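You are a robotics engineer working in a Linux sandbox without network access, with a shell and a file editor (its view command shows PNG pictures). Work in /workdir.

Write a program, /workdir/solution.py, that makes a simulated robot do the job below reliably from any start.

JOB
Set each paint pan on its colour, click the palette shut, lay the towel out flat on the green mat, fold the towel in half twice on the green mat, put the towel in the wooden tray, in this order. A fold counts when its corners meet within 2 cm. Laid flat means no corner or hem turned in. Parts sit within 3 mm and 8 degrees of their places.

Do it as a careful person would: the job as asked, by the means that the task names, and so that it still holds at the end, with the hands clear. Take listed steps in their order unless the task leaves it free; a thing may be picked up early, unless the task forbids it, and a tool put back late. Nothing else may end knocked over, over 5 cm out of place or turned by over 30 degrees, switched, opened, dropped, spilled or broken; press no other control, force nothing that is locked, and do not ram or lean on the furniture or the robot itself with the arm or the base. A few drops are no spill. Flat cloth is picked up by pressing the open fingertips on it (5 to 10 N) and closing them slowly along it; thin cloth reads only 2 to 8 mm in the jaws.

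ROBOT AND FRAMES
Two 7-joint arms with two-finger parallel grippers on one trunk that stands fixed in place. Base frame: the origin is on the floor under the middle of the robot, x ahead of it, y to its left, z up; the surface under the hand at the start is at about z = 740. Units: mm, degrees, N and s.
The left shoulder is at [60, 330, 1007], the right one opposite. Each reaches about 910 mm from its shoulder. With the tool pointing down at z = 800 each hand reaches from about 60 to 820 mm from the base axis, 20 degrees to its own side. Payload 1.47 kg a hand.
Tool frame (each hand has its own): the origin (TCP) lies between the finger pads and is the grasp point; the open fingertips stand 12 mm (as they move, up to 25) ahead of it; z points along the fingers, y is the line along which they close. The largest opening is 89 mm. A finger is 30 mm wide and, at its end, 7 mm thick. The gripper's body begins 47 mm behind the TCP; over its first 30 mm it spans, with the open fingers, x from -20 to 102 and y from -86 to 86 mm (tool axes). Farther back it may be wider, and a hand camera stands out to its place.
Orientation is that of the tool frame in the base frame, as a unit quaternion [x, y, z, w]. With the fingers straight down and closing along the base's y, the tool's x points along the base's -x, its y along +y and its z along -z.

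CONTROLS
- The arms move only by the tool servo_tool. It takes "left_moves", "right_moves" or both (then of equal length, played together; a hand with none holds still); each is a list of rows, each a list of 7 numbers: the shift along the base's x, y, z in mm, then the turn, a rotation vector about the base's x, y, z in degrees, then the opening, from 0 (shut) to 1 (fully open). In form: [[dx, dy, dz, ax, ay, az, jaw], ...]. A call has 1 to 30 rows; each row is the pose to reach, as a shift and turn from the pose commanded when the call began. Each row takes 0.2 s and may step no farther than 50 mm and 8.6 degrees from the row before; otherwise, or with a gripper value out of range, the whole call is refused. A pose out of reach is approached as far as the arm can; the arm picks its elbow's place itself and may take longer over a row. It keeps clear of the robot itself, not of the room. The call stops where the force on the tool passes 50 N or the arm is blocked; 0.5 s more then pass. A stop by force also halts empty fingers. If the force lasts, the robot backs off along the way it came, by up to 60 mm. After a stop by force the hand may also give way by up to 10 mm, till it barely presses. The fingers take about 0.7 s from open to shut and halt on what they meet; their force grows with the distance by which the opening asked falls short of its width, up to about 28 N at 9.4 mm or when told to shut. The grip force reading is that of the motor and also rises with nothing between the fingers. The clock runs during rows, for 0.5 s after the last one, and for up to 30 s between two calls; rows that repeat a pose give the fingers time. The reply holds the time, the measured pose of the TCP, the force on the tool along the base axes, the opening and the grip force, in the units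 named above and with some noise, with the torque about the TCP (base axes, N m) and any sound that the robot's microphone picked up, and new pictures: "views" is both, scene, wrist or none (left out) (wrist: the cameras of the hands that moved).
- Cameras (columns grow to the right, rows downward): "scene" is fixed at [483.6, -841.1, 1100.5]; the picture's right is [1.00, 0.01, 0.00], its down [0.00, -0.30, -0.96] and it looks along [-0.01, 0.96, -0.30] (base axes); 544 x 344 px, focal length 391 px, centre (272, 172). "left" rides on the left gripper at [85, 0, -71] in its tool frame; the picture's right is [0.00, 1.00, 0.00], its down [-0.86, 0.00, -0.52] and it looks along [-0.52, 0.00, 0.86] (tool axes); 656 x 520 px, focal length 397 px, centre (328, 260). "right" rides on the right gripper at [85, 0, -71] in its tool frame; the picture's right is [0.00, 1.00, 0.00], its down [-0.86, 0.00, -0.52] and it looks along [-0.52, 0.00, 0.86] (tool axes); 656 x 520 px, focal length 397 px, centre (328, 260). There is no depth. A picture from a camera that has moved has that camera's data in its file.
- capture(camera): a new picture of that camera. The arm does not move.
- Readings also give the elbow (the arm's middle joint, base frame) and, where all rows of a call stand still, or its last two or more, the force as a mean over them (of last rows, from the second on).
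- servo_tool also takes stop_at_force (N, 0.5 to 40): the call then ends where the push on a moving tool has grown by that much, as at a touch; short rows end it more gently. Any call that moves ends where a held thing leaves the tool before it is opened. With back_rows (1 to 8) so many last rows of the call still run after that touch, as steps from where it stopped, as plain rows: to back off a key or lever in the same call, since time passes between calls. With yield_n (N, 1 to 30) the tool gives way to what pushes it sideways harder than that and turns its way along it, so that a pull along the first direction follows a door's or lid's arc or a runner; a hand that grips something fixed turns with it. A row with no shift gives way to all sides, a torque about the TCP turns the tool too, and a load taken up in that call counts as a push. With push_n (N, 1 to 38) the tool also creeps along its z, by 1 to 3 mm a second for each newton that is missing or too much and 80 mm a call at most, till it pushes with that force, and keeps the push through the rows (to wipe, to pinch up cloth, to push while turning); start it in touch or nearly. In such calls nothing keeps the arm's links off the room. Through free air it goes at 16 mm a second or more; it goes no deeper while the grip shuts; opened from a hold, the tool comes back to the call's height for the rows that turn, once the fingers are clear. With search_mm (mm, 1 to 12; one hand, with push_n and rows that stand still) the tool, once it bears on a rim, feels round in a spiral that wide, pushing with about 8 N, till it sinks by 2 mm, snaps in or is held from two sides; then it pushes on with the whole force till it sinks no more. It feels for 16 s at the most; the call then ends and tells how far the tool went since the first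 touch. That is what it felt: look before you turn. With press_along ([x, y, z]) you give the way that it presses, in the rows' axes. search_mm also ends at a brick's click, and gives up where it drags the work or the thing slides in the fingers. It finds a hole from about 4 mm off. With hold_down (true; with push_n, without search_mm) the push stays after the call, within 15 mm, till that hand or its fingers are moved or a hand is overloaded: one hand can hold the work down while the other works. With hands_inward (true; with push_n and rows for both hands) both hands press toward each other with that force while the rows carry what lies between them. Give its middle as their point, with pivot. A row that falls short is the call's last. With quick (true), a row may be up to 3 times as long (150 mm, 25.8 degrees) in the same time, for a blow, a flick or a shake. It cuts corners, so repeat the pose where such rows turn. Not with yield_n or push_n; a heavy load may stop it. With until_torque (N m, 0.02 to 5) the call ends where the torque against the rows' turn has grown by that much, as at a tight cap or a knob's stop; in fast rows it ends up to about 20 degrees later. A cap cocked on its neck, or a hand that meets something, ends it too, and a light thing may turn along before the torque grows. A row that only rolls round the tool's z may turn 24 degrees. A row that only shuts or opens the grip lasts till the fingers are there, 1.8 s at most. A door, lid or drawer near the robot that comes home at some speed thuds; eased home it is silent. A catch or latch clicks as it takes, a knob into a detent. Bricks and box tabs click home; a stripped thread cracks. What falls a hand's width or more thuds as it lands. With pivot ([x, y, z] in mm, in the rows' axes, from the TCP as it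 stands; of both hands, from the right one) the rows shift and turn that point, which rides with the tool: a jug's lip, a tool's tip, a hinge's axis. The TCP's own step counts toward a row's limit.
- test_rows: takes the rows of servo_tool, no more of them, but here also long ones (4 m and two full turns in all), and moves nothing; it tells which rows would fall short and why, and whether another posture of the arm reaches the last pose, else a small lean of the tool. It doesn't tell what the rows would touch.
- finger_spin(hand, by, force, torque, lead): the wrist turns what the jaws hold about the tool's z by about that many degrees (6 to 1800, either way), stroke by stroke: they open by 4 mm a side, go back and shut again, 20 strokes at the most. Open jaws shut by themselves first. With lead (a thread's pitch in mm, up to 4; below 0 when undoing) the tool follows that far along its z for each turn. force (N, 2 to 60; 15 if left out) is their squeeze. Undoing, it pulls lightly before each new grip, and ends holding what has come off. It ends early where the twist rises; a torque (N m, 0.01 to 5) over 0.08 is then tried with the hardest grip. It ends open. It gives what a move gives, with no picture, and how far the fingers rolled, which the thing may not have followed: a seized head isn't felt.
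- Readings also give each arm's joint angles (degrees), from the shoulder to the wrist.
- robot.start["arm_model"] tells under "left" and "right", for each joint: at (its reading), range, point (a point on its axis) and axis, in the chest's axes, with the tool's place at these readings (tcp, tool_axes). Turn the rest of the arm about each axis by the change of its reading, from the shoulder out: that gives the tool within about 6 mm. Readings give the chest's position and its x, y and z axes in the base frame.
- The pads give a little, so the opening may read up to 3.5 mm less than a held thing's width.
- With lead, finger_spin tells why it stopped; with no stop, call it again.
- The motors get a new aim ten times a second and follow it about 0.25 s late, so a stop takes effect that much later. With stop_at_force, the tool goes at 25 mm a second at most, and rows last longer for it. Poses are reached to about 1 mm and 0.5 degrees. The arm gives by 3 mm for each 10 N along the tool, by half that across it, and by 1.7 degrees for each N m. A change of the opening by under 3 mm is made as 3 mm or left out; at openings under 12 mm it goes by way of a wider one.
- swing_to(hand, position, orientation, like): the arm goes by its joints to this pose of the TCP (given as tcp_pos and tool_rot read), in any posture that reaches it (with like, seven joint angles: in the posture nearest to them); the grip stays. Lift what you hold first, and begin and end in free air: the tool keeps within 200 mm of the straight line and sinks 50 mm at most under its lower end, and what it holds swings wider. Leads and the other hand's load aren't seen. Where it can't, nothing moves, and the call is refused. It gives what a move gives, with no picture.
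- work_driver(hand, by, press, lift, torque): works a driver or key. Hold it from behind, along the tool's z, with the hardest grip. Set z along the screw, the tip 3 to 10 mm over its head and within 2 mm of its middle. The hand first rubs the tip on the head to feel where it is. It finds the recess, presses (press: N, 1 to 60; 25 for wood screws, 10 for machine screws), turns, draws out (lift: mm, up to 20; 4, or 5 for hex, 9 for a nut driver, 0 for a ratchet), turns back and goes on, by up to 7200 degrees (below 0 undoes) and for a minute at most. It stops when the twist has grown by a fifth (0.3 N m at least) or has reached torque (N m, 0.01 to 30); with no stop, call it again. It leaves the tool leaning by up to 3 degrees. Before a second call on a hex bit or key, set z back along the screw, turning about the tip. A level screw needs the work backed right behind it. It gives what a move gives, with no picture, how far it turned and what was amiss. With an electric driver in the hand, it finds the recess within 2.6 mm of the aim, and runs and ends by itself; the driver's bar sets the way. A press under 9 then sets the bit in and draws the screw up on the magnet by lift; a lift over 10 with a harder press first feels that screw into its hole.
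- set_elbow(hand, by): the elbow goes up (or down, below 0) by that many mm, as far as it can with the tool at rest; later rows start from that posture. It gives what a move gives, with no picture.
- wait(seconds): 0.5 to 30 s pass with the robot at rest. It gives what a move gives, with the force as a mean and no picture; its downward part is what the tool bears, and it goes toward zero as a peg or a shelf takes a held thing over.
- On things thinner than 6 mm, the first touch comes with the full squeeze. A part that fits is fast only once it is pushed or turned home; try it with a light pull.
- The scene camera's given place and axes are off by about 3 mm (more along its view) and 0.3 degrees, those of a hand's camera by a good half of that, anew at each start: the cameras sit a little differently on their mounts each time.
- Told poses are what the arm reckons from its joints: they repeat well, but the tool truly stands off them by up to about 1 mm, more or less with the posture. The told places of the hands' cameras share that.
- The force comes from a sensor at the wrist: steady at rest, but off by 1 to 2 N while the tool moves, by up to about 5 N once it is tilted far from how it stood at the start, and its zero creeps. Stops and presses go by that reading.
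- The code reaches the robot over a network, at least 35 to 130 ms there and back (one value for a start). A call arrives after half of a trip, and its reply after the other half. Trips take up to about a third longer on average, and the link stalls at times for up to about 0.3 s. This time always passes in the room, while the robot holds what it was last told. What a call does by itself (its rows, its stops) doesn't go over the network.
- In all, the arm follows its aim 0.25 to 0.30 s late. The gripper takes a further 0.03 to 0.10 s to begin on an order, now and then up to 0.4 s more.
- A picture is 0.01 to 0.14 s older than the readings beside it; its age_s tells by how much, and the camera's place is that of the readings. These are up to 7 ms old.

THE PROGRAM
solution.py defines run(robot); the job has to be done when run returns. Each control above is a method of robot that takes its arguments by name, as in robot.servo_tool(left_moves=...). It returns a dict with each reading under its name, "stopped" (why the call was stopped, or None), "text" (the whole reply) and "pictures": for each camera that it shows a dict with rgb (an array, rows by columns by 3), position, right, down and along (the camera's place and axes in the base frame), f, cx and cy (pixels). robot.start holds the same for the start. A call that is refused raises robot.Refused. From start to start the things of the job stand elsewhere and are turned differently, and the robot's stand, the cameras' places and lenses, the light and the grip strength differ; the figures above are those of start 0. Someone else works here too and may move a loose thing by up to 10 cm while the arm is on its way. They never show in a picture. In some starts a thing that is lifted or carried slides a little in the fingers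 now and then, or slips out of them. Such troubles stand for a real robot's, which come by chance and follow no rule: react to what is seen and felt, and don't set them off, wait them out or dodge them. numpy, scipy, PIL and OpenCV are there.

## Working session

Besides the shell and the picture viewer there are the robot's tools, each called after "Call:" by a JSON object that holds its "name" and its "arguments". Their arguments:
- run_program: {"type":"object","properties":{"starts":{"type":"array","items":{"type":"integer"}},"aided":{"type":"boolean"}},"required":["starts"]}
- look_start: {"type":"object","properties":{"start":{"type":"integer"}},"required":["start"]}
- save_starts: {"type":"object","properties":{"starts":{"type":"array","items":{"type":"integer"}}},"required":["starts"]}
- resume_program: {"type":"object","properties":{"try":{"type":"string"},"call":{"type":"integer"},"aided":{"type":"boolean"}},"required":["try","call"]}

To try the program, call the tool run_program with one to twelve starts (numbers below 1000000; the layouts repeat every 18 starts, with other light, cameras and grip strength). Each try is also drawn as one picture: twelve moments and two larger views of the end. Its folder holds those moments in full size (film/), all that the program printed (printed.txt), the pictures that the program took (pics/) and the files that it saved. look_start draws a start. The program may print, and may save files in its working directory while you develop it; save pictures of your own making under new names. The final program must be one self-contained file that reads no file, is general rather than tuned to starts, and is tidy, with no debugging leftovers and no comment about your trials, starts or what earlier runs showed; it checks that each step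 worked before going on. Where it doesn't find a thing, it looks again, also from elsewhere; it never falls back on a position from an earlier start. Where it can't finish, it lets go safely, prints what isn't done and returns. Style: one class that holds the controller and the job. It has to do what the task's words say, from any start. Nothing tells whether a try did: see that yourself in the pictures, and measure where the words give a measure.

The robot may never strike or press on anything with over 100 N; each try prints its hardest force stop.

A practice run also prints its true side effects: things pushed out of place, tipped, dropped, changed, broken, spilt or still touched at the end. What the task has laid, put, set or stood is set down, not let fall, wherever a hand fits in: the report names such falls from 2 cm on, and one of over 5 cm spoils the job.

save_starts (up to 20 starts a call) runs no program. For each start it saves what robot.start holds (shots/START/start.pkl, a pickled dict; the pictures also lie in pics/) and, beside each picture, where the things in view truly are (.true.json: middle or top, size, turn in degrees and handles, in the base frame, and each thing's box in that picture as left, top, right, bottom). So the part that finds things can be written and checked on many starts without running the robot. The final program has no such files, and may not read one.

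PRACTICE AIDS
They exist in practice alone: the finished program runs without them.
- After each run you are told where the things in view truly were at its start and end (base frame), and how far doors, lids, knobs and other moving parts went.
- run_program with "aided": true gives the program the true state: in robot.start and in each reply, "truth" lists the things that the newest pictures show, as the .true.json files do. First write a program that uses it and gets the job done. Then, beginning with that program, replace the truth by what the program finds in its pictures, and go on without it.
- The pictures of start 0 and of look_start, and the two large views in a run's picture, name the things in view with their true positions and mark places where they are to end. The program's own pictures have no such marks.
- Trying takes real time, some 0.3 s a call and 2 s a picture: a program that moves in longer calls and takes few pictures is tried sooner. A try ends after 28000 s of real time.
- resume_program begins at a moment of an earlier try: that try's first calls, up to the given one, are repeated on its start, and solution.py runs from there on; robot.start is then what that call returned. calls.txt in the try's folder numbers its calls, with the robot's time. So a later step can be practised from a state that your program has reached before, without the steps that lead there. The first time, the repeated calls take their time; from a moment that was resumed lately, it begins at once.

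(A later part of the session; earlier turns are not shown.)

```bash
cd /workdir && cat p2_paints.py
```

```text
    # ------------------------------------------------------------------ seeing the paints

    def look_down(self, xy, height, hand='right'):
        """A picture from straight above a place."""
        if self.tips(hand)[2] < self.table + 100:
            self.move({hand: self.shifted(hand, dz=60)})
        self.move({hand: self.viewpoint(hand, vec(*xy, self.table + height), vec(*xy, self.table), above=0)},
                  views='wrist')
        pic = self.picture(hand)
        self.untwist(hand)
        return pic

    def right_of_mat(self):
        """Places to look down on, one after another, for the things that lie to the right of the mat."""
        middle = vec(self.mat[:, 0].mean() + 70, self.mat_low[1] - 110)
        return [middle + shift for shift in ((0, 0), (-110, -130), (110, -130), (60, 110), (-150, 60))]

    @staticmethod
    def whole_view(pic, z, cell=1.0):
        reach = 0.8 * (pic['position'][2] - z)
        return plan_view(pic, pic['position'][:2] - reach, pic['position'][:2] + reach, z, cell)

    def ground(self, place, along):
        """The height of what the palette or its lid lies on, at points along it; an end may be on the mat."""
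        ends = [2.0 * self.on_mat(placed(place, (end, 0)), 2) for end in (-LID[0] / 2, LID[0] / 2)]
        return self.table + np.interp(along, (-LID[0] / 2, LID[0] / 2), ends)

    def fit_palette(self, pic, guess):
        """The palette's place, from the edges of its white frame and of its empty wells."""
        frame = border(FRAME, gap=2.0)
        edges = np.concatenate([frame] + [frame[frame[:, 2] != 0]] * 2 + [
            border(WELL, (PITCH * (k - WELLS // 2), 0), 2.0) * (1, 1, -1, -1) for k in range(self.filled, WELLS)])
        white = np.log(pic['rgb'].min(2) + 25.0) / 0.6
        return fit_edges(pic, white, edges, guess, self.ground(guess, edges[:, 0]) + FRAME_TOP, (4.0, 2.0),
                         wall=FRAME_TOP - PAN_SEAT)

    def frame_colour(self, pic, place):
        """The mean colour of the palette's frame beside its first and last wells."""
        spots = [(end * PITCH * (WELLS // 2), side * (FRAME[1] + WELL[1]) / 4) for end in (-1, 1) for side in (-1, 1)]
        return np.mean([colour_at(pic, vec(*xy, place[2]), (18, 1), self.table + FRAME_TOP)
                        for xy in placed(place, spots)], axis=0)

    def find_palette(self, pic):
        rgb, seen, xy = self.whole_view(pic, self.table + FRAME_TOP, 1.5)
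        white = np.where(seen, rgb.min(2), np.median(rgb.min(2)[seen]))
        grid = np.stack(np.meshgrid(*[np.arange(-92, 93, 1.5)] * 2, indexing='ij'), -1)
        found = []
        for yaw in np.arange(0, 180, 3):
            along, across = abs(grid @ way(yaw)), abs(grid @ way(yaw + 90))
            frame = (along < FRAME[0] / 2) & (across < FRAME[1] / 2)
            frame &= ~((across < WELL[1] / 2) & (abs(wrap(along, PITCH)) < WELL[0] / 2) & (along < WELLS * PITCH / 2))
            rest = (along < FRAME[0] / 2 + 4) & (across < FRAME[1] / 2 + 5) & ~frame
            match = cv2.filter2D(white, -1, (frame / frame.sum() - rest / rest.sum()).astype(np.float32))
            found.append((match.max(), *xy.reshape(-1, 2)[match.argmax()], yaw))
        _, x, y, yaw = max(found)
        near = 90.0 if self.palette is None else self.palette[2]
        yaw = near + wrap(yaw - near, 180)
        fits = [self.fit_palette(pic, vec(*placed(vec(x, y, yaw), (shift, 0)), yaw)) for shift in (-PITCH, 0, PITCH)]
        place, score = max(fits, key=lambda fit: fit[1] + self.frame_colour(pic, fit[0]).min() / 150)
        print('palette', place.round(1), round(score, 2))
        return place if score > 0.35 else None

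    def survey_palette(self):
        """Find the palette and look at it from close by; returns that picture."""
        spots = self.right_of_mat()
        for spot in spots if self.palette is None else [None] + spots:
            place = self.palette if spot is None else self.find_palette(self.look_down(spot, 430))
            if place is not None:
                pic = self.look_down(place[:2] - (10, 0), 230 + 10 * self.filled)
                place = self.find_palette(pic)
            if place is not None:
                self.palette = place
                return pic
        raise Unfinished('the palette was not found')

    def well(self, k):
        return vec(*placed(self.palette, (PITCH * (k - WELLS // 2), 0)), self.palette[2])

    def well_floor(self, k):
        return self.ground(self.palette, PITCH * (k - WELLS // 2)) + PAN_SEAT

    def over_palette(self, xy, margin):
        local = placed(vec(0, 0, -self.palette[2]), xy[:2] - self.palette[:2])
        return (abs(local) < np.divide(LID, 2) + margin).all()

    def read_marks(self):
        """Note the colour in each empty well and the frame's white; its known size tells how the camera sits."""
        pic = self.survey_palette()
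        self.sunk['right'] = max(np.arange(-8.0, 9), key=lambda d: self.fit_palette(
            dict(pic, position=pic['position'] + d * pic['along']), self.palette)[1])
        pic['position'] += self.sunk['right'] * pic['along']
        self.palette = self.fit_palette(pic, self.palette)[0]
        print('sunk', self.sunk)
        self.marks = [colour_at(pic, self.well(k), (8, 16), self.well_floor(k)) for k in range(WELLS)]
        self.white = self.frame_colour(pic, self.palette)
        tints = chroma(pic['rgb'][pic['clear']])
        self.grey = np.median(tints[(abs(tints) < 0.2).all(1)], axis=0)
        print('marks', np.array(self.marks).tolist(), self.white)

    def unlike(self, colour, k):
        """How far a paint's hue is from that of a well; glare makes paint paler but leaves its hue."""
        paint, mark = (c / self.white - (c / self.white).mean() for c in (colour, self.marks[k]))
        if np.linalg.norm(mark) < 0.08:
            return np.linalg.norm(paint) / 0.08
        return dist(unit(paint), unit(mark)) / 0.35 + max(0.0, 0.1 - np.linalg.norm(paint)) / 0.03

    @staticmethod
    def fit_pan(pic, guess, z, slack=(3.0, 9.0)):
        """A pan's place from the edges of its paint, how well they fit, and the paint's colour."""
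        colour = colour_at(pic, guess, (8, 16), z)
        apart = np.linalg.norm(pic['rgb'] - colour.astype(np.float32), axis=-1)
        place, score = fit_edges(pic, -np.minimum(apart / 50, 1.5), border(SLAB), guess, z, slack)
        return place, score, colour_at(pic, place, (10, 20), z)

    @staticmethod
    def fit_held_pan(pic, guess, z):
        """The place of the pan in the fingers, whose foot is at z, from the white side that faces the camera."""
        edges = np.array([row for y in np.linspace(-11, 11, 12) for row in ((8.9, y, 1, 0, 0), (7.6, y, -1, 0, 13.6))]
                         + [(8.6, 14.4 * s, 0, s, h) for h in np.linspace(6, 13, 9) for s in (-1, 1)])
        white = np.log(pic['rgb'].min(2) + 80.0) / 0.3
        return fit_edges(dict(pic, clear=True), white, edges[:, :4], guess, z + edges[:, 4], (7.0, 5.0), 0.5)

    def has_rim(self, pic, place, z, colour):
        """Whether a patch of colour has a pan's white rim round it."""
        ring = placed(place, border(np.add(SLAB, 1.6))[:, :2])
        px = project(pic, np.column_stack([ring, np.full(len(ring), z - 0.7)])).astype(np.float32) - 0.5
        rim = np.median(cv2.remap(pic['rgb'], px[None], None, cv2.INTER_LINEAR).min(2))
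        grey = np.ptp(colour) < 0.2 * colour.max()
        return rim > max((1.5 if grey else 0.85) * colour.min(), 0.5 * self.white.min())

    def find_pans(self, pic):
        """Even patches of a pan's size with a white rim: their places, colours and how well their edges fit."""
        z = self.table + PAN_TOP
        rgb, seen, xy = self.whole_view(pic, z, 0.7)
        smooth = cv2.GaussianBlur(rgb, (0, 0), 1.0)
        steep = np.sqrt(sum(cv2.Sobel(smooth, -1, *d) ** 2 for d in ((0, 1), (1, 0))).sum(2)) / 8
        pans = []
        for level in (14, 9, 6, 4):
            for guess in boxes(opened(seen & (steep < level), 2), xy, np.subtract(SLAB, 3), 4.5):
                if all(dist(guess[:2], pan[0][:2]) > 10 for pan in pans):
                    place, score, colour = self.fit_pan(pic, guess, z)
                    if score > 0.28 and self.has_rim(pic, place, z, colour):
                        pans.append((place, colour, score))
        return pans

    def locate_pans(self):
        """Where the pans for the empty wells are; they are sought on the palette itself last of all."""
        wells, pans = range(self.filled, WELLS), []

        def match(pans):
            cost = np.array([[min(self.unlike(colour, k) - score, 3.0) for _, colour, score in pans] for k in wells])
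            print(cost.round(1).min(1) if pans else None, len(pans))
            return {wells[a]: pans[b][0] for a, b in zip(*optimize.linear_sum_assignment(cost)) if cost[a, b] < 1.0}

        for spot in self.right_of_mat():
            pans += [pan for pan in self.find_pans(self.look_down(spot, 400))
                     if not self.over_palette(pan[0], 0) and all(dist(pan[0][:2], other[0][:2]) > 12 for other in pans)]
            if len(match(pans)) == len(wells):
                return match(pans)
        return {**match(self.find_pans(self.look_down(self.palette[:2], 260))), **match(pans)}

    def is_seated(self, pic, k):
        z = self.well_floor(k) + PAN_TOP
        place, score, colour = self.fit_pan(pic, self.well(k), z, (3.0, 6.0))
        print('well', k, (place - self.well(k)).round(1), round(score, 2), colour, round(self.unlike(colour, k), 1))
        return (score > 0.33 and self.has_rim(pic, place, z, colour) and self.unlike(colour, k) < 1.2
                and dist(place[:2], self.well(k)[:2]) < 4 and abs(place[2] - self.palette[2]) < 7)

    def count_seated(self):
        """How many wells, from the first on, hold their pans; one that should but seems not to gets a second look."""
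        pic = self.survey_palette()
        for k in range(WELLS):
            if not self.is_seated(pic, k):
                if k >= self.filled or not self.is_seated(self.look_down(self.well(k)[:2], 220), k):
                    return k
        return WELLS

    def find_toppled(self, near, height):
        """The white patch of a pan's size that is nearest to a place: its place, turned its long way, and length."""
        pic = self.look_down(near[:2], height)
        rgb, seen, xy = plan_view(pic, near[:2] - height / 2, near[:2] + height / 2, self.table + 20, 0.5)
        light = rgb.min(2)
        white = seen & (light > (np.percentile(light[seen], 60) + np.percentile(light[seen], 99.9)) / 2)
        labels, count = ndimage.label(opened(white & (light > 0.8 * rgb.max(2)), 9))
        found = []
        for k in range(count):
            middle, sides, yaw = cv2.minAreaRect(xy[labels == k + 1].astype(np.float32))
            if 15 < max(sides) < 42 and min(sides) < 30:
                found.append((vec(*middle, yaw + 90 * (sides[0] > sides[1])), max(sides)))
        print('toppled', found)
        return min(found, key=lambda patch: dist(patch[0][:2], near[:2]), default=(None, None))

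    def teal(self, rgb):
        """About 1 on the lid and 0 on the table, the mat and whatever is white."""
        tint = chroma(rgb) - chroma(self.white)
        return np.clip(np.minimum((tint[..., 0] - 0.1) / 0.4, (0.11 - tint[..., 1]) / 0.14), 0, 1)

    def fit_lid(self, pic, guess, z, slack):
        return fit_edges(pic, 1.5 * self.teal(pic['rgb']), border(LID, gap=2.0), guess, z - 1, slack, 1.0, LID_TOP - 2)

    def locate_lid(self):
        z = self.table + LID_TOP
        for spot in self.right_of_mat():
            pic = self.look_down(spot - (0, 80), 400)
            rgb, seen, xy = self.whole_view(pic, z)
            teal = opened(seen & (self.teal(cv2.blur(rgb, (3, 3))) > 0.5), 6)
            for guess in boxes(teal, xy, np.add(LID, 4), 18):
                place, score = self.fit_lid(pic, guess, z, (9.0, 3.0))
                print('lid', guess.round(1), place.round(1), round(score, 2))
                if score > 0.2:
                    return place
        raise Unfinished('the lid was not found')

    # ------------------------------------------------------------------ handling the pans and the lid

    def holding(self, place, z, hold):
        """The right hand's pose that brings the thing in it to a place, with the fingertips at the height z."""
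        yaw = place[2] - hold[2]
        return self.pose('right', placed(vec(*place[:2], yaw), -hold[:2]), z, yaw,
                         lean=placed(vec(0, 0, yaw), hold[3:]))

    def hold_on(self, place):
        """How a thing at this place sits in the right hand: its place and the tool's lean, in the hand's frame."""
        pose = self.measured('right')
        back = vec(0, 0, -pose[3])
        tips = pose[:3] + axes(pose)[:, 2] * ahead(self.cmd['right'][6])
        return vec(*placed(back, place[:2] - tips[:2]), wrap(place[2] - pose[3], 180),
                   *placed(back, self.cmd['right'][4:6]))

    def lower(self, pose, force):
        """Feel the right hand's way down to a pose; returns how far above it the hand met something."""
        self.move({'right': pose}, step=3.0, stop_at_force=force)
        return self.measured('right')[2] - pose[2] + 0.3 * max(0.0, self.force('right')[2] - force)

    def feel(self, xy, yaw, high, low):
        """The height at which the right hand's shut fingertips meet something, coming down from high."""
        self.move({'right': [self.pose('right', xy, high + 20, yaw, 0), self.pose('right', xy, high, yaw, 0)]})
        return low + self.lower(self.pose('right', xy, low), 3)

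    def hover(self, place, height, jaw, unsure):
        """Look at a thing from close by; returns the height of its foot, which is felt where it is unsure."""
        foot = self.table + sum(self.on_mat(place[:2], margin) for margin in (-8, 8))
        self.move({'right': self.shifted('right', dz=max(0.0, self.table + 58 - self.tips('right')[2]))})
        if unsure:
            top = self.feel(place[:2], place[2], self.table + height + 30, self.table + height - 3)
            foot = top - height - 1 if top > foot + height + 3.5 else foot
        self.move({'right': self.pose('right', place[:2], foot + height + 44, place[2], jaw)}, views='wrist')
        return foot

    def grasp(self, xy, z, yaw, width, known=True):
        """From above, take a thing of this width, or of about this width, between the right hand's fingertips."""
        jaw, self.gripped = width + 10, width
        self.move({'right': [self.pose('right', xy, z + 22, yaw, jaw)]})
        if not self.move({'right': self.pose('right', xy, z, yaw, jaw)}, step=6, stop_at_force=6):
            raise Mishap('something is in the way of the fingers')
        rise = ahead(width) - ahead(jaw)
        self.move({'right': [self.shifted('right', dz=rise, jaw=j) for j in (jaw, width - 12 if known else 1)]})
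        self.gripped = width if known else max(self.opening('right'), 16)
        self.check_grip()
        if z < self.table + 11:
            self.taken = self.cmd['right'].copy()

    def check_grip(self):
        if not -5 < self.opening('right') - self.gripped < 2.5:
            raise Mishap('the fingers do not hold it')

    def release(self):
        jaw = max(self.gripped, self.opening('right')) + 9 if self.cmd['right'][6] < self.gripped else None
        self.move({'right': [self.shifted('right', dz=0.5, jaw=jaw), self.shifted('right', dz=45, jaw=jaw)]}, step=25)

    def seat(self, place, z, hold, short, force):
        """Lower what the right hand holds into its place, trying a little to the sides where it meets a rim."""
        rim = 0.0
        for offset in 1.2 * np.array([(0, 0), (1, 0), (-1, 0), (0, 1), (0, -1), (1, 1), (1, -1), (-1, 1), (-1, -1),
                                      (2, 0), (-2, 0), (0, 2), (0, -2)]):
            pose = self.holding(vec(*placed(place, self.bias + offset), place[2]), z, hold)
            above = pose + vec(0, 0, max(2 * short + 5, rim + 3), 0, 0, 0, 0)
            self.move({'right': [self.shifted('right', dz=3 * any(offset)), above, above]}, step=12)
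            self.check_grip()
            left = self.lower(pose - vec(0, 0, 1, 0, 0, 0, 0), force) - 1
            print('seat', offset, round(left, 1))
            self.check_grip()
            if left < max(short, rim - 2 * short):
                self.bias = 0.9 * self.bias + 0.6 * offset
                return
            rim = max(rim, left)
        self.bias = vec(0, 0)
        raise Mishap('it does not go in')

    def put_back(self):
        """After a mishap: set down what the right hand may still hold where it was taken, and draw the hand up."""
        if 0 < self.cmd['right'][6] < self.opening('right') - 5 and self.taken is not None:
            pose = vec(*self.taken[:6], self.cmd['right'][6])
            above = pose + vec(0, 0, 28, 0, 0, 0, 0)
            self.move({'right': [self.shifted('right', dz=max(0.0, above[2] - self.cmd['right'][2])), above]})
            self.lower(pose, 4)
        self.release()

    def set_pan(self, k, place, unsure):
        """Take the pan at a place by its ends and set it into its well, with the fingers clear of the pan before."""
        out = heading(place[:2] - SHOULDER['right'][:2]) + 50
        place = vec(*place[:2], out + wrap(place[2] - out, 180))
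        foot = self.hover(place, PAN_TOP, 40, unsure)
        place, score, colour = self.fit_pan(self.picture('right'), place, foot + PAN_TOP, (5.0, 9.0))
        print('near', k, place.round(1), round(score, 2), colour)
        if score < 0.25 or self.unlike(colour, k) > 1.5:
            raise Mishap('the pan is not where it was seen')
        self.grasp(placed(place, (6.0 * (k > 0), 0)), foot + 7.5, place[2], PAN_LENGTH)
        hold, high = self.hold_on(place), max(self.table + 35, foot + 18)
        self.move({'right': [self.shifted('right', dz=high - foot - 7.5), self.holding(self.well(k), high, hold)]},
                  step=[30, 40], views='wrist')
        self.check_grip()
        pic, pose = self.picture('right'), self.measured('right')
        place, score = self.fit_held_pan(pic, vec(*self.well(k)[:2], pose[3]), pose[2] - ahead(PAN_LENGTH) - 7.5)
        palette, fit = self.fit_palette(pic, self.palette)
        print('held', place.round(1), round(score, 2), 'palette', palette.round(1), round(fit, 2), hold.round(1), self.hold_on(place).round(1))
        if min(fit, score) < 0.35:
            raise Mishap('the pan or its well is not where it should be')
        self.palette = palette
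        self.seat(self.well(k), self.well_floor(k) + 7.5, self.hold_on(place), 2.4, 4)
        self.release()

    def turn_upright(self, near):
        """Roll a toppled pan over on the mat, face by face, until it shows its paint."""
        spot = self.mat_low + (230, 90)
        for _ in range(5):
            place, _ = self.find_toppled(near, 330)
            place, length = (None, None) if place is None else self.find_toppled(place, 200)
            if place is None:
                return
            yaw = 50 + wrap(place[2] - 50, 180)
            top = self.feel(place[:2], yaw, self.table + 55, self.table + 10)
            self.move({'right': self.shifted('right', dz=15)})
            self.grasp(place[:2] + 5 * way(yaw), top - 10, yaw, length + 2, known=False)
            rolled = [self.pose('right', spot, self.table + z, 15, lean=65 * way(15)) for z in (30, 17.5)]
            high = max(self.table + 33, top + 5)
            self.move({'right': [self.shifted('right', dz=high - top + 10), self.pose('right', spot, high, 15), rolled[0]]})
            self.lower(rolled[1], 3)
            self.release()
            near = spot

    def fill_palette(self):
        """Set the pans into their wells, from one end of the palette to the other."""
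        self.read_marks()
        doubtful, lost = None, self.palette
        for _ in range(14):
            places = self.locate_pans()
            try:
                if self.filled not in places:
                    self.turn_upright(lost)
                while self.filled in places:
                    self.set_pan(self.filled, places[self.filled], self.filled == doubtful)
                    self.filled += 1
            except Mishap as mishap:
                print('MISHAP', mishap)
                lost = self.tips('right')
                self.put_back()
            self.filled = doubtful = self.count_seated()
            if self.filled == WELLS:
                return
        raise Unfinished('not every pan is in its well')

    def put_lid_on(self, place, unsure):
        """Take the lid, look at the palette from both sides with the lid in the hand, and lower it on."""
        out = heading(place[:2] - SHOULDER['right'][:2]) + 30
        place = vec(*place[:2], out + wrap(place[2] - out, 180))
        foot = self.hover(vec(*placed(place, (15, 0)), place[2]), LID_TOP, 62, unsure)
        place, score = self.fit_lid(self.picture('right'), place, foot + LID_TOP, (7.0, 3.0))
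        print('lid near', place.round(1), score)
        if score < 0.25:
            raise Mishap('the lid is not where it was seen')
        self.grasp(placed(place, (15, 0)), foot + 8, place[2], LID[1])
        hold, high, sights = self.hold_on(place), max(self.table + 39, foot + 20), []
        self.move({'right': self.shifted('right', dz=high - foot - 8)}, step=30)
        for side in (-66, 66):
            beside = vec(*placed(self.palette, (0, side)), self.palette[2])
            self.move({'right': self.holding(beside, high, hold)}, step=40, views='wrist')
            self.check_grip()
            pic = self.picture('right')
            palette, fit = self.fit_palette(pic, self.palette)
            place, score = self.fit_lid(pic, beside, self.measured('right')[2] - ahead(LID[1]) + LID_TOP - 8, (7.0, 4.0))
            print('held', place.round(1), round(score, 2), 'palette', palette.round(1), round(fit, 2), hold.round(1), self.hold_on(place).round(1))
            if min(fit, score) < 0.25:
                raise Mishap('the lid or the palette is not where it should be')
            sights.append(palette)
        self.palette, self.bias = np.mean(sights, axis=0), vec(0, 0)
        self.seat(self.palette, self.well_floor(WELLS // 2) + 8, self.hold_on(place), 5.0, 8)
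        self.release()

    def press_lid(self):
        """Press the lid that lies on the palette until it has snapped home."""
        for along, push in ((0, 26), (-45, 26), (45, 26), (0, 38)):
            top = self.ground(self.palette, along) + PAN_SEAT + LID_TOP
            proud = self.feel(placed(self.palette, (along, 0)), self.palette[2], top + 13, top - 4) - top
            print('lid top', proud)
            if -3 < proud < 9:
                self.move({'right': [self.cmd['right']] * 7}, push_n=push)
            self.move({'right': self.shifted('right', dz=30)})
            if not -3 < proud < 9:
                break
            if proud < 3 and ('snap' in self.heard or 'click' in self.heard or push > 30):
                return
        raise Mishap('the lid does not snap shut')

    def shut_palette(self):
        self.taken = None
        for turn in range(6):
            place, self.heard = self.locate_lid(), ''
            try:
                if turn and not self.over_palette(place, 25):
                    self.survey_palette()
                self.put_lid_on(place, turn > 0)
                return self.press_lid()
            except Mishap as mishap:
                print('MISHAP', mishap)
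                self.put_back()
        raise Unfinished('the palette is not shut')
```

```bash
cd /workdir && cat p3_towel.py
```

```text
    # ------------------------------------------------------------------ the mat and the towel on it

    @staticmethod
    def green(rgb):
        """Where a plan view shows the mat, grid lines included."""
        tint = chroma(cv2.blur(rgb, (3, 3)))
        sure = (tint[..., 0] > 0.25) & (tint[..., 0] < 0.65) & (tint[..., 1] > 0.0) & (tint[..., 1] < 0.3)
        u, v = np.median(tint[sure], axis=0) if sure.sum() > 300 else (0.42, 0.12)
        mat = (tint[..., 0] > 0.55 * u) & (tint[..., 1] > v - 0.17)
        return ~opened(~mat, 2)

    def find_mat(self):
        for eye in ((450, 280, 1270), (450, 180, 1270), (450, 400, 1270)):
            self.move({'left': self.viewpoint('left', eye, vec(eye[0] + 30, eye[1], self.table), above=0)},
                      views='wrist')
            rgb, seen, xy = plan_view(self.picture('left'), (100, -400), (950, 900), self.table + 2, 2.0)
            mat = largest(opened(self.green(rgb) & seen, 8))
            if mat.sum() < 100:
                continue
            box = cv2.minAreaRect(xy[mat].astype(np.float32))
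            if min(box[1]) > 560 and max(box[1]) < 650:
                self.mat = cv2.boxPoints(box).astype(float)
                self.mat_low, self.mat_high = self.mat.min(0), self.mat.max(0)
                self.cloth_z = self.table + 2.0
                self.line = max(self.mat_low[1] + 85, 20)
                self.near, self.far = max(self.mat_low[0] + 70, 312), min(self.mat_high[0] - 70, 705)
                self.move({'left': self.parked('left')})
                return
        raise Unfinished('the green mat was not found')

    def on_mat(self, xy, margin):
        inside = np.ones(xy.shape[:-1], bool)
        middle = self.mat.mean(0)
        for a, b in zip(self.mat, np.roll(self.mat, 1, 0)):
            inside &= (xy - a) @ unit(middle - (a + b) / 2) > margin
        return inside

    def cloth_view(self, hand, low=None, high=None, lift=2.0):
        """Cloth seen on the mat from a hand: its mask, the mask of bare mat, and each cell's place."""
        low, high = (self.mat_low, self.mat_high) if low is None else (low, high)
        rgb, seen, xy = plan_view(self.picture(hand), low, high, self.cloth_z + lift)
        seen &= self.on_mat(xy, 5)
        green = self.green(rgb)
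        cloth = largest(closed(opened(seen & ~green, 3), 2))
        cloth = ndimage.binary_fill_holes(cloth)
        self.show(rgb, cloth, seen)
        return cloth, seen & ~cloth, xy

    @staticmethod
    def corner_at(cloth, xy, point):
        """The way into the cloth at a point of its outline, and the angle that the outline makes there."""
        near = cloth & (np.linalg.norm(xy - point, axis=-1) < 45)
        return unit(xy[near].mean(0) - point), 360.0 * near.sum() / (np.pi * 45 ** 2)

    def points_of(self, cloth, bare, xy):
        """The pointed places of the cloth's outline that have bare mat round them, sharpest first."""
        known = (cloth | bare).astype(np.float32)
        window = disc(40).astype(np.float32)
        angle = 360 * cv2.filter2D(cloth.astype(np.float32), -1, window, borderType=cv2.BORDER_CONSTANT) / window.sum()
        clear = cv2.erode(known, disc(6), borderValue=0) > 0
        rim = cloth & grown(bare, 1) & clear & (angle < 135)
        found = []
        for k in np.argsort(angle[rim]):
            point = xy[rim][k]
            if all(dist(point, other[0]) > 60 for other in found):
                found.append((point, *self.corner_at(cloth, xy, point)))
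        return found

    @staticmethod
    def outline(cloth, xy):
        """The four-sided figure that fits the cloth's edge, how far the edge strays from it, and where it does most."""
        if cloth.sum() < 50000:
            raise Mishap('the towel does not lie open')
        contour = max(cv2.findContours(cloth.astype(np.uint8), cv2.RETR_EXTERNAL, cv2.CHAIN_APPROX_NONE)[0], key=len)
        edge = xy[contour[:, 0, 1], contour[:, 0, 0]]
        quad = cv2.boxPoints(cv2.minAreaRect(edge.astype(np.float32))).astype(float)
        for band in (25, 10, 5):
            lines = []
            for a, b in zip(quad, np.roll(quad, -1, 0)):
                along = unit(b - a)
                run, off = (edge - a) @ along, (edge - a) @ (along[1], -along[0])
                near = edge[(abs(off) < band) & (run > 15) & (run < dist(a, b) - 15)]
                if len(near) < 40:
                    return quad, 99.0, None
                lines.append(cv2.fitLine(near.astype(np.float32), cv2.DIST_L1, 0, 0.01, 0.01).ravel())
            quad = np.array([p[2:] + p[:2] * np.linalg.solve(np.stack([p[:2], -q[:2]], 1), q[2:] - p[2:])[0]
                             for p, q in zip(np.roll(lines, 1, 0), lines)], float)
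        middle, ring = quad.mean(0), np.linspace(quad, np.roll(quad, 1, 0), 40).reshape(-1, 2)
        strays = np.linalg.norm(ring[:, None] - edge, axis=-1).min(1)
        return np.array(sorted(quad, key=lambda p: heading(p - middle))), strays.max(), ring[strays.argmax()]

    def parked(self, hand):
        xy = (420, self.line + 480) if hand == 'left' else (420, self.mat_low[1] - 200)
        return self.pose(hand, xy, self.table + 300, 0, max(self.cmd[hand][6], 30))

    def survey(self, middle):
        """The cloth on the mat as the left hand sees it from above, with the right hand out of the way."""
        eye = vec(middle[0] - 80, middle[1], self.cloth_z + 490)
        self.move({'left': self.viewpoint('left', eye, vec(*middle, self.cloth_z), above=13),
                   'right': self.parked('right')}, views='wrist')
        view = self.cloth_view('left')
        for hand in HANDS:
            self.untwist(hand)
        return view

    def towel_view(self, pic):
        """The towel, on the mat or off it, in a picture from above: its mask and each cell's place."""
        rgb, seen, xy = self.whole_view(pic, self.table + 12, 2.0)
        tint = chroma(cv2.blur(rgb, (3, 3))) - self.grey
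        beige = (tint[..., 1] > 0.06) & (tint[..., 1] < 0.4) & (abs(tint[..., 0] + 0.05) < 0.1) | (rgb.min(2) > 225)
        near = self.on_mat(xy, -80) | self.on_mat(xy + (0, 250), -80) & (xy[..., 0] > self.mat_low[0])
        cloth = seen & near & np.where(self.on_mat(xy, 12), ~self.green(rgb), beige)
        cloth = closed(opened(cloth, 2), 8)
        cloth &= grown(largest(opened(cloth, 14)), 8)
        self.show(rgb, cloth, seen)
        return cloth, xy

    def tips_in_view(self, hand):
        """Where hanging cloth ends, against the mat, in the upside-down picture of a hand: the eye and a ray to each tip."""
        pic = self.picture(hand)
        rows, columns = np.indices(pic['clear'].shape)
        ground = on_plane(pic, np.dstack([columns, rows]) + 0.5, self.cloth_z)
        seen = ~grown(~pic['clear'], 4) & self.on_mat(ground, 12)
        cloth = seen & ~self.green(pic['rgb'].astype(np.float32))
        ends = np.where(cloth, rows, len(rows)).min(0)
        found = []
        for u in np.argsort(ends)[:np.count_nonzero(ends < len(rows) - 10)]:
            v = ends[u]
            if (v == ends[max(u - 20, 0):u + 21].min() and v > 6 and all(abs(u - tip[0]) > 20 for tip in found)
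                    and seen[v - 6:v + 9, u].all() and cloth[v + 8, max(u - 15, 0):u + 16].any()):
                labels = ndimage.label(cloth[v])[0]
                found.append((np.nonzero(labels == labels[u])[0].mean() + 0.5, v))
        self.show_tips(pic, cloth, seen, [found])
        return pic['position'], [ray_to(pic, pixel) for pixel in found]

    def top_corner_side(self, hand, spot):
        """Of a towel doubled along its diagonal: the side that the top half's corner lies on, told by the plaid's slant."""
        rgb, seen, xy = plan_view(self.picture(hand), spot - 65, spot + 65, self.cloth_z + 4)
        inner = ~grown(self.green(rgb) | ~seen, 6) & (np.linalg.norm(xy - spot, axis=-1) < 55)
        blue = ndimage.gaussian_filter(chroma(rgb)[..., 1], 2.0)
        slopes = (ndimage.sobel(blue, 0) + 1j * ndimage.sobel(blue, 1))[inner]
        score = (slopes ** 4 / (abs(slopes) ** 2 + 1e-9)).sum()
        print('top side', hand, np.degrees(np.angle(score)) / 4 % 90)
        return 'right' if score.imag < 0 else 'left'

    # ------------------------------------------------------------------ handling cloth

    def flush(self, hand, point, z, yaw, jaw):
        """The pose that has both fingertips on the level z."""
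        pose = self.pose(hand, point, z, yaw, jaw, give=way(yaw))
        pose[2] += 15 * abs(axes(pose)[2, 0])
        return pose

    def has_cloth(self, hand):
        return self.cmd[hand][6] == 0 and self.opening(hand) > 0.55

    def pinch(self, grips, span, z, press=8.0):
        """Press the open fingertips on the cloth, close them slowly along it and lift; tells whether all hold it."""
        level = {hand: z for hand in grips}

        def pose(hand, jaw, height=0.0, rub=0.0):
            point, yaw = grips[hand]
            return self.flush(hand, point + rub * way(yaw), level[hand] + height, yaw, jaw)

        self.move({hand: [pose(hand, span, 50), pose(hand, span, 14), pose(hand, span, 5)] + [pose(hand, span)] * 3
                   for hand in grips}, step=[48] + [30] * 5)
        for hand in grips:
            level[hand] -= np.clip(0.5 * (press - self.force(hand)[2]), -6, 6)
        jaws = (*np.linspace(span, 13, int(span / 9)), 0, 0, 0)
        self.move({hand: [pose(hand, jaw, rub=0.6 * (-1) ** k) for k, jaw in enumerate(jaws)] for hand in grips})
        self.move({hand: self.shifted(hand, dz=30) for hand in grips})
        print('PINCH', span, [(hand, self.opening(hand)) for hand in grips])
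        return all(self.has_cloth(hand) for hand in grips)

    def slide(self, strokes, press=4.0):
        """Press the fingertips on the cloth and draw it along, from the first point of a stroke to the second."""
        level = {hand: self.cloth_z for hand in strokes}
        yaws = {hand: self.easy_yaw(hand, a, heading(b - a)) for hand, (a, b) in strokes.items()}
        leans = {hand: max((self.pose(hand, p, self.cloth_z, yaws[hand], 13)[4:6] for p in stroke), key=np.linalg.norm)
                 for hand, stroke in strokes.items()}

        def pose(hand, end, height=0.0):
            pose = self.pose(hand, strokes[hand][end], level[hand] + height, yaws[hand], 13, leans[hand])
            pose[2] += abs(axes(pose)[2, :2]) @ (15, 13)
            return pose

        self.move({hand: [pose(hand, 0, 60), pose(hand, 0, 14), pose(hand, 0, 5)] + [pose(hand, 0)] * 3
                   for hand in strokes}, step=[48] + [30] * 5)
        for hand in strokes:
            level[hand] -= np.clip(0.3 * (press - self.force(hand)[2]), -6, 4)
        self.move({hand: [pose(hand, 0), pose(hand, 1), pose(hand, 1), pose(hand, 1, 45)] for hand in strokes},
                  step=[16, 16, 16, 30])

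    def brush(self, points, outward, layers):
        """Wipe outward with the left fingertips just over the cloth, and press down what stands up at each point."""
        yaw, path = self.easy_yaw('left', points[0], heading(outward)), []
        for point in points:
            for back, height in ((30, 50), (30, 15), (0, 7), (0, 7), (0, -2), (0, -2), (0, 15), (0, 50)):
                path.append(self.pose('left', point - back * outward, self.cloth_z + 1.5 * layers + height, yaw, 13))
                path[-1][2] += abs(axes(path[-1])[2, :2]) @ (15, 13)
        self.move({'left': path}, step=[48, 36, 16, 16, 5, 5, 17, 36] * len(points))

    def carry(self, ways, **options):
        """Move with cloth in the shut jaws, and make sure that it is still there."""
        self.move(ways, **options)
        if any(self.cmd[hand][6] == 0 and not self.has_cloth(hand) for hand in ways):
            raise Mishap('the towel slipped out')

    def let_go(self, hands, jaw=44.0):
        """Open the jaws slowly and just over the mat, so that a pleat is drawn out, and rise."""
        def pose(hand, jaw, height, rub):
            yaw = self.cmd[hand][3]
            pose = self.pose(hand, self.tips(hand)[:2] + rub * way(yaw), self.tips(hand)[2] + height, yaw, jaw,
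                             self.cmd[hand][4:6])
            return pose

        self.move({hand: [pose(hand, opening, 0, 0.6 * (-1) ** k) for k, opening in enumerate((*np.arange(14, jaw, 9), *[jaw] * 3))]
                   + [pose(hand, jaw, 7, 0), pose(hand, jaw, 70, 0)] for hand in hands}, step=36)

    def set_down(self):
        """After a mishap: lower whatever cloth the hands still hold onto the mat, let go and draw back."""
        held = [hand for hand in HANDS if self.has_cloth(hand)]
        for hand in set(HANDS) - set(held):
            self.move({hand: [self.shifted(hand, dz=50, jaw=44), self.parked(hand)]})
        if held:
            spots = {'right': vec(400, self.line + 40), 'left': vec(400, self.line + 190)}
            high = max(self.table + 150, *(self.tips(hand)[2] for hand in held))
            self.move({hand: [self.pose(hand, spots[hand] + (130, 0), high),
                              self.pose(hand, spots[hand], self.cloth_z + 20)] for hand in held})
            self.let_go(held)
            self.move({hand: self.parked(hand) for hand in held})

    def take_towel(self, spots, unsure=False):
        """Look for the towel from above these places and take it up with the right hand, wherever it lies.

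        The end of its outermost fold is tried first, since the towel hangs best from near a corner.
        Where it is unsure what lies underneath, the height is felt.
        """
        for spot in spots:
            for along, inside, turn, span in ((12, 5, 0, 46), (35, 22, 90, 40), (50, 40, 0, 54), (70, 50, 90, 60)):
                cloth, xy = self.towel_view(self.look_down(spot, 430))
                if cloth.sum() < 2000:
                    break
                tip = max(xy[cloth], key=lambda p: p @ way(140))
                yaw = heading(self.corner_at(cloth, xy, tip)[0]) + 45
                point = tip + along * way(yaw) - inside * way(yaw + 90)
                yaw = self.easy_yaw('right', point, yaw + turn)
                print('heap', point, tip, yaw)
                self.move({'right': self.flush('right', point, self.table + 100, yaw, span)})
                z = self.table + 4
                if unsure:
                    z += self.lower(self.flush('right', point, z, yaw, span), 6)
                if self.pinch({'right': (point, yaw)}, span, z, 7):
                    self.facing['right'] = 0.0
                    self.hang_up('right', point + 50 * unit(self.hang_at('right') + (100, 0) - point))
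                    return 'right'
                self.move({'right': self.shifted('right', dz=40, jaw=44)})
        raise Unfinished('the towel could not be found and picked up')

    def retake_towel(self, toward):
        """Take the towel up anew, if it can be by the top layer of its corner that lies this way; returns the hand."""
        middle = vec(450, self.line + 170)
        points = self.points_of(*self.survey(middle))
        if not points:
            return self.take_towel([middle, self.mat_low + (190, -100), self.mat_low + (450, -100)], True)
        point, inward, _ = max(points, key=lambda p: p[0] @ way(toward) - 4 * max(p[2] - 100, 0))
        hand = 'left' if point[1] > 60 else 'right'
        self.take_corner(hand, point, inward)
        self.hang_up(hand, point + 100 * unit(middle - point))
        return hand

    def take_corner(self, hand, point, inward):
        """Look at a corner from close by and pinch a pleat across it, well clear of its tip."""
        out = heading(point - SHOULDER[hand][:2])
        yaw = out + wrap(heading(inward) + 90 * SIDE[hand] - out)
        yaw = yaw if abs(yaw - out) < 135 else self.easy_yaw(hand, point, yaw)
        for span in (46, 54, 60):
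            self.move({hand: self.flush(hand, point + 30 * inward, self.cloth_z + 90, yaw, span)}, views='wrist')
            found = [p for p in self.points_of(*self.cloth_view(hand, point - 130, point + 130)) if dist(p[0], point) < 70]
            print('corner', hand, point.round(), inward.round(2), found)
            if not found:
                raise Mishap('the corner is not where it was seen')
            point, inward, _ = min(found, key=lambda p: dist(p[0], point))
            yaw += wrap(heading(inward) + 90 - yaw, 180)
            self.facing[hand] = wrap(yaw - heading(inward))
            if self.pinch({hand: (point + (span - 2) * inward, yaw)}, span, self.cloth_z, 8 + 2 * (span > 46)):
                return
        raise Mishap('the corner cannot be pinched up')

    def hang_at(self, hand):
        """Where the towel hangs from a hand, so that the other one sees it against the mat."""
        edge = self.mat_low[1]
        return vec(self.mat_low[0] + 295, max(edge + 190, 130) if hand == 'left' else np.clip(300, edge + 220, edge + 330))

    def hanging(self, hand, height, twist=0.0):
        """The pose in which the towel hangs over the mat from a hand that points outward, turned by twist."""
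        spot = self.hang_at(hand)
        out = heading(spot - SHOULDER[hand][:2]) + twist
        lean = self.pose(hand, spot + 19 * way(out), self.cloth_z + 600, out, lean=45 * way(out), give=way(out))[4:6]
        return self.pose(hand, spot + 19 * way(out), self.cloth_z + height, out, lean=lean)

    def hang_up(self, hand, by):
        """Draw the towel up by way of a place; its tail is left on the mat, so that it doesn't swing."""
        free = OTHER[hand]
        aside = self.hang_at(hand) + (-30, 290 * SIDE[free])
        clear = self.pose(free, aside, self.cloth_z + 260, 90 * SIDE[free], FULL)
        self.carry({hand: self.pose(hand, by, self.cloth_z + 190), free: clear})
        self.untwist(free)
        self.carry({hand: [self.hanging(hand, 370)] * 4})

    def aslant(self, hand):
        """The way in which a hand points at the towel that hangs from the other one, with its wrist clear of its stops."""
        return heading(self.hang_at(OTHER[hand]) - SHOULDER[hand][:2]) + (-55 if hand == 'left' else 42)

    def lowest_tip(self, hand, height, twist):
        """Lower the hanging towel until the other hand sees its lowest tip, at rest and just over the mat, from two places."""
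        free, spot, gaze = OTHER[hand], self.hang_at(hand), self.aslant(OTHER[hand])
        views = [sideways(vec(*(spot - 185 * way(gaze + turn)), self.cloth_z + 135), gaze + turn / 2, 50, FULL)
                 for turn in (-20, 20)]
        self.carry({hand: [self.hanging(hand, height, twist)] * 6, free: views[0]}, step=20)
        before, last = (None, []), None
        for count in range(24):
            self.carry({hand: [self.hanging(hand, height, twist)] * 3, free: views[count % 2]}, views='wrist')
            eye, rays = self.tips_in_view(free)
            eye = eye - (0, 0, height)
            found = [crossing(eye, u, before[0], v) for u in rays for v in before[1]]
            print('stereo', height, [((p + (0, 0, height)).round().tolist(), round(m, 1)) for p, m in found if m < 9])
            found = [point for point, miss in found if miss < 5 and dist(point[:2], spot) < 160]
            tip = min(found, key=lambda point: point[2]) if found else None
            if found:
                clear = tip[2] + height - self.cloth_z
                if clear > 10 and clear < 38 and last is not None and dist(tip, last) < 5 + count / 2:
                    return (tip + last) / 2 + (0, 0, height)
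                height += 30 if clear <= 10 else -min(clear - 24, 30) if clear >= 38 else 0
            elif not rays or count % 4 == 3:
                height -= 30
            before, last = (eye, rays), tip
        raise Mishap('the lowest corner of the towel is not to be seen')

    def take_lowest(self, hand, height):
        """The other hand takes the lowest corner by its faces; returns how far that hung from this one."""
        free = OTHER[hand]
        for twist in (0, 40, -40, 0):
            tip = self.lowest_tip(hand, height, twist)
            length, height = dist(tip, self.cmd[hand][:3]), self.tips(hand)[2] - self.cloth_z + 20
            note(f'TIP {tip.round()} L {length:.0f} tw {twist:.0f}', self)
            point = vec(*tip[:2], self.cloth_z + 139)
            path = [sideways(point, self.aslant(free), pitch, 80, back) for pitch, back in ((30, 130), (5, 90), (5, -5))]
            self.carry({hand: self.shifted(hand, dz=point[2] - 14 - tip[2]), free: path}, step=[48, 48, 30])
            self.move({free: self.shifted(free, jaw=0)})
            note(f'BITE {free} {self.opening(free)}', self)
            if self.has_cloth(free) and self.opening(free) < 6:
                self.facing[free] = 180.0
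                return length
            self.move({free: path[::-1]})
        raise Mishap('the lowest corner of the towel cannot be taken')

    def abreast(self, right, span, height, inward):
        """Poses of both hands side by side, each turned so that the cloth leaves it the given way."""
        poses = {}
        for hand in HANDS:
            point = right + (0, span * (hand == 'left'))
            out = heading(point - SHOULDER[hand][:2])
            turn = wrap(inward * -SIDE[hand] + self.facing[hand] - out - 30 * SIDE[hand]) + 30 * SIDE[hand]
            poses[hand] = self.pose(hand, point, self.cloth_z + height, out + np.clip(turn, -165, 165))
        return poses

    def stretch(self, right, spans, height, inward):
        """Raise both hands and part them until the cloth between them is taut; returns their distance."""
        for span in spans:
            self.carry({hand: [pose] * 3 for hand, pose in self.abreast(right, span, height, inward).items()})
            pull = (self.force('right') - self.force('left'))[1] / 2
            print('stretch', span, pull)
            if pull > 0.6:
                return span - min(3 * pull, 8)
        return span

    def lay(self, right, span, inward, path, **options):
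        """Lay down the sheet that hangs between the hands; path tells their x, height and how far they close in."""
        poses = [self.abreast(right + (x, close), span - 2 * close, height, inward) for x, height, close in path]
        self.carry({hand: [pose[hand] for pose in poses] for hand in HANDS}, **options)

    # ------------------------------------------------------------------ spreading the towel

    def lay_triangle(self, hand, length):
        """Lay the towel, held by opposite corners, down doubled, and let this hand go."""
        right = vec(self.mat_low[0] + 425, self.line - 50)
        self.carry(self.abreast(right + (-200, 40), length - 110, 330, 90))
        span = self.stretch(right - (330, 0), np.arange(min(length, 450) - 10, length + 25, 12), 280, 90)
        self.lay(right, span, 90, [(-280, 185, 0), (-160, 150, 0), (-40, 42, 0), (-12, 17, 0), (0, 5, 0)],
                 step=[36, 36, 36, 20, 9])
        self.let_go([hand], 30)

    def long_hem_end(self, hand, doubt):
        """Look at the triangle: the side of its top corner, and that corner if a long hem runs from it to the holding hand."""
        held = self.tips(OTHER[hand])[:2]
        middle = held + (-95, 235 * SIDE[hand])
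        eye = vec(middle[0], min(middle[1], 245), self.cloth_z + 400)
        self.move({hand: self.viewpoint(hand, eye, vec(*middle, self.cloth_z))}, views='wrist')
        side = self.top_corner_side(hand, middle)
        points = self.points_of(*self.cloth_view(hand))
        note(f'TRI {hand} top {side} {[(round(held[0] - p[0][0]), round(heading(p[1])), round(p[2]), round(dist(p[0], held))) for p in points if p[0][0] < held[0] - 110]}', self)
        for point, inward, angle in points:
            askew = wrap(heading(held - point) - heading(inward) + 45 * SIDE[hand])
            if side == hand and point[0] < held[0] - 110 and 320 < dist(point, held) < 420 and angle < 112 + 4 * doubt and abs(askew) < 22:
                return side, (point, inward)
        return side, None

    def take_long_hem(self, holder):
        """From any hold of one hand, take the lowest corner in turn until two opposite ones are held.

        The towel is then laid down as a triangle, and one hand gives up its hold for the top half's corner.
        """
        side, height = 'right', 460.0
        for turn in range(7):
            length = self.take_lowest(holder, height)
            hand = side if length > 440 and turn % 3 else holder
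            self.lay_triangle(hand, length)
            side, corner = self.long_hem_end(hand, turn)
            holder, height = OTHER[hand], 495.0
            held = self.tips(holder)[:2]
            if corner and length > 440:
                break
            self.hang_up(holder, held + (-60, 60 * SIDE[hand]))
        else:
            raise Mishap('no long hem was found')
        point, inward = corner
        if dist(point, held) < 378 or point[0] > held[0] - 215:
            along = way(SIDE[hand] * 130)
            self.slide({hand: (point + 22 * inward, held + 372 * along)}, 3)
            point, inward = held + 388 * along, way(-SIDE[hand] * 5)
        self.take_corner(hand, point, inward)
        self.carry(self.abreast(vec(held[0] - 60, self.line + 20), 300, 170, 45))

    def lay_by_hem(self):
        """Let the sheet hang by the long hem in the hands and lay it down, trailing away from the robot.

        The hands go a little way back as they land, so that the margin which droops before them is laid outward.
        """
        right = vec(self.near + 25, self.line)
        span = self.stretch(right + (320, 0), range(290, 370, 12), 340, 45)
        note(f'HEM {span}', self)
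        path = [(330, 300, 0), (215, 215, 0), (75, 75, 0), (-12, 30, 0), (-12, 30, 0), (-1, 2, 6)]
        self.lay(right, span, 45, path, step=[48, 36, 36, 28, 28, 10])
        self.let_go(HANDS, 48)

    def smooth(self, cloth, xy, forward):
        """Draw the towel along by a long hem, and a little away from any gap in its outline; returns its new middle.

        What trails is pulled straight by the mat, and a hem that is tucked under rolls out. The fingertips keep
        off places where one may be tucked under, since they would crease it.
        """
        middle, sides, yaw = cv2.minAreaRect(xy[cloth].astype(np.float32))
        if not 330 < max(sides) < 440 or min(sides) < 150 or abs(wrap(yaw + 90 * (sides[0] > sides[1]), 180)) > 30:
            raise Mishap('the towel does not lie open')
        local = placed(vec(0, 0, -wrap(yaw, 90)), xy - middle)
        gap = opened((abs(local) < np.sort(sides) / 2).all(-1) & ~cloth, 4)
        missing = int(np.clip(2 * (TOWEL[1] - 10 - cloth.sum() / max(sides)), 0, 50))
        inner = ndimage.distance_transform_edt(cloth) > 21
        risky = grown(gap, 52) | ~np.roll(inner, -forward * missing, 0)
        pads = {hand: np.argmax(local[inner] @ (forward, SIDE[hand]) - 200 * risky[inner]) for hand in HANDS}
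        aside = -local[gap][:, 1].sum() / (gap.sum() + 300) / 3
        if max(sides) < TOWEL[0] - 20:
            aside = -70 * np.sign(middle[1] - self.line - 170)
        lead = forward * (min(sides) / 2 - 21)
        end = vec((self.far if forward > 0 else self.near) - lead,
                  np.clip(middle[1] + aside, self.line + 135, self.line + 205))
        strokes = {hand: (xy[inner][k], end + local[inner][k] + (0, 2 * SIDE[hand])) for hand, k in pads.items()}
        print('smooth', strokes, aside, gap.sum(), missing)
        self.slide(strokes)
        return end

    def lay_out(self, holder):
        """Lay the towel down by a long hem and draw it to and fro until it is flat; returns its corners."""
        self.take_long_hem(holder)
        self.lay_by_hem()
        middle, faults, slides = vec(self.near + 140, self.line + 165), [], 0
        for count in range(9):
            cloth, _, xy = self.survey(middle)
            quad, stray, worst = self.outline(cloth, xy)
            sides = np.linalg.norm(quad - np.roll(quad, 1, 0), axis=1)
            note(f'sides {sides.round()} {stray:.0f}', self)
            faults.append(max(stray, abs(sides - np.tile(TOWEL, 2) + 5).max() - 3))
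            if faults[-1] < 8 + min(count, 6) / 2:
                return quad
            stuck = count > 2 and faults[-1] > faults[-3] - 4
            if faults[-1] < 20 and (stuck or count > 3) and count - slides < 3:
                hem = (worst - quad.mean(0)) / TOWEL[::-1]
                outward = unit(hem * (abs(hem) > 0.4))
                self.brush([worst - 10 * outward], outward, 1)
            elif stuck:
                break
            else:
                middle, slides = self.smooth(cloth, xy, (-1) ** slides), slides + 1
        raise Mishap('the towel does not come to lie flat')
```

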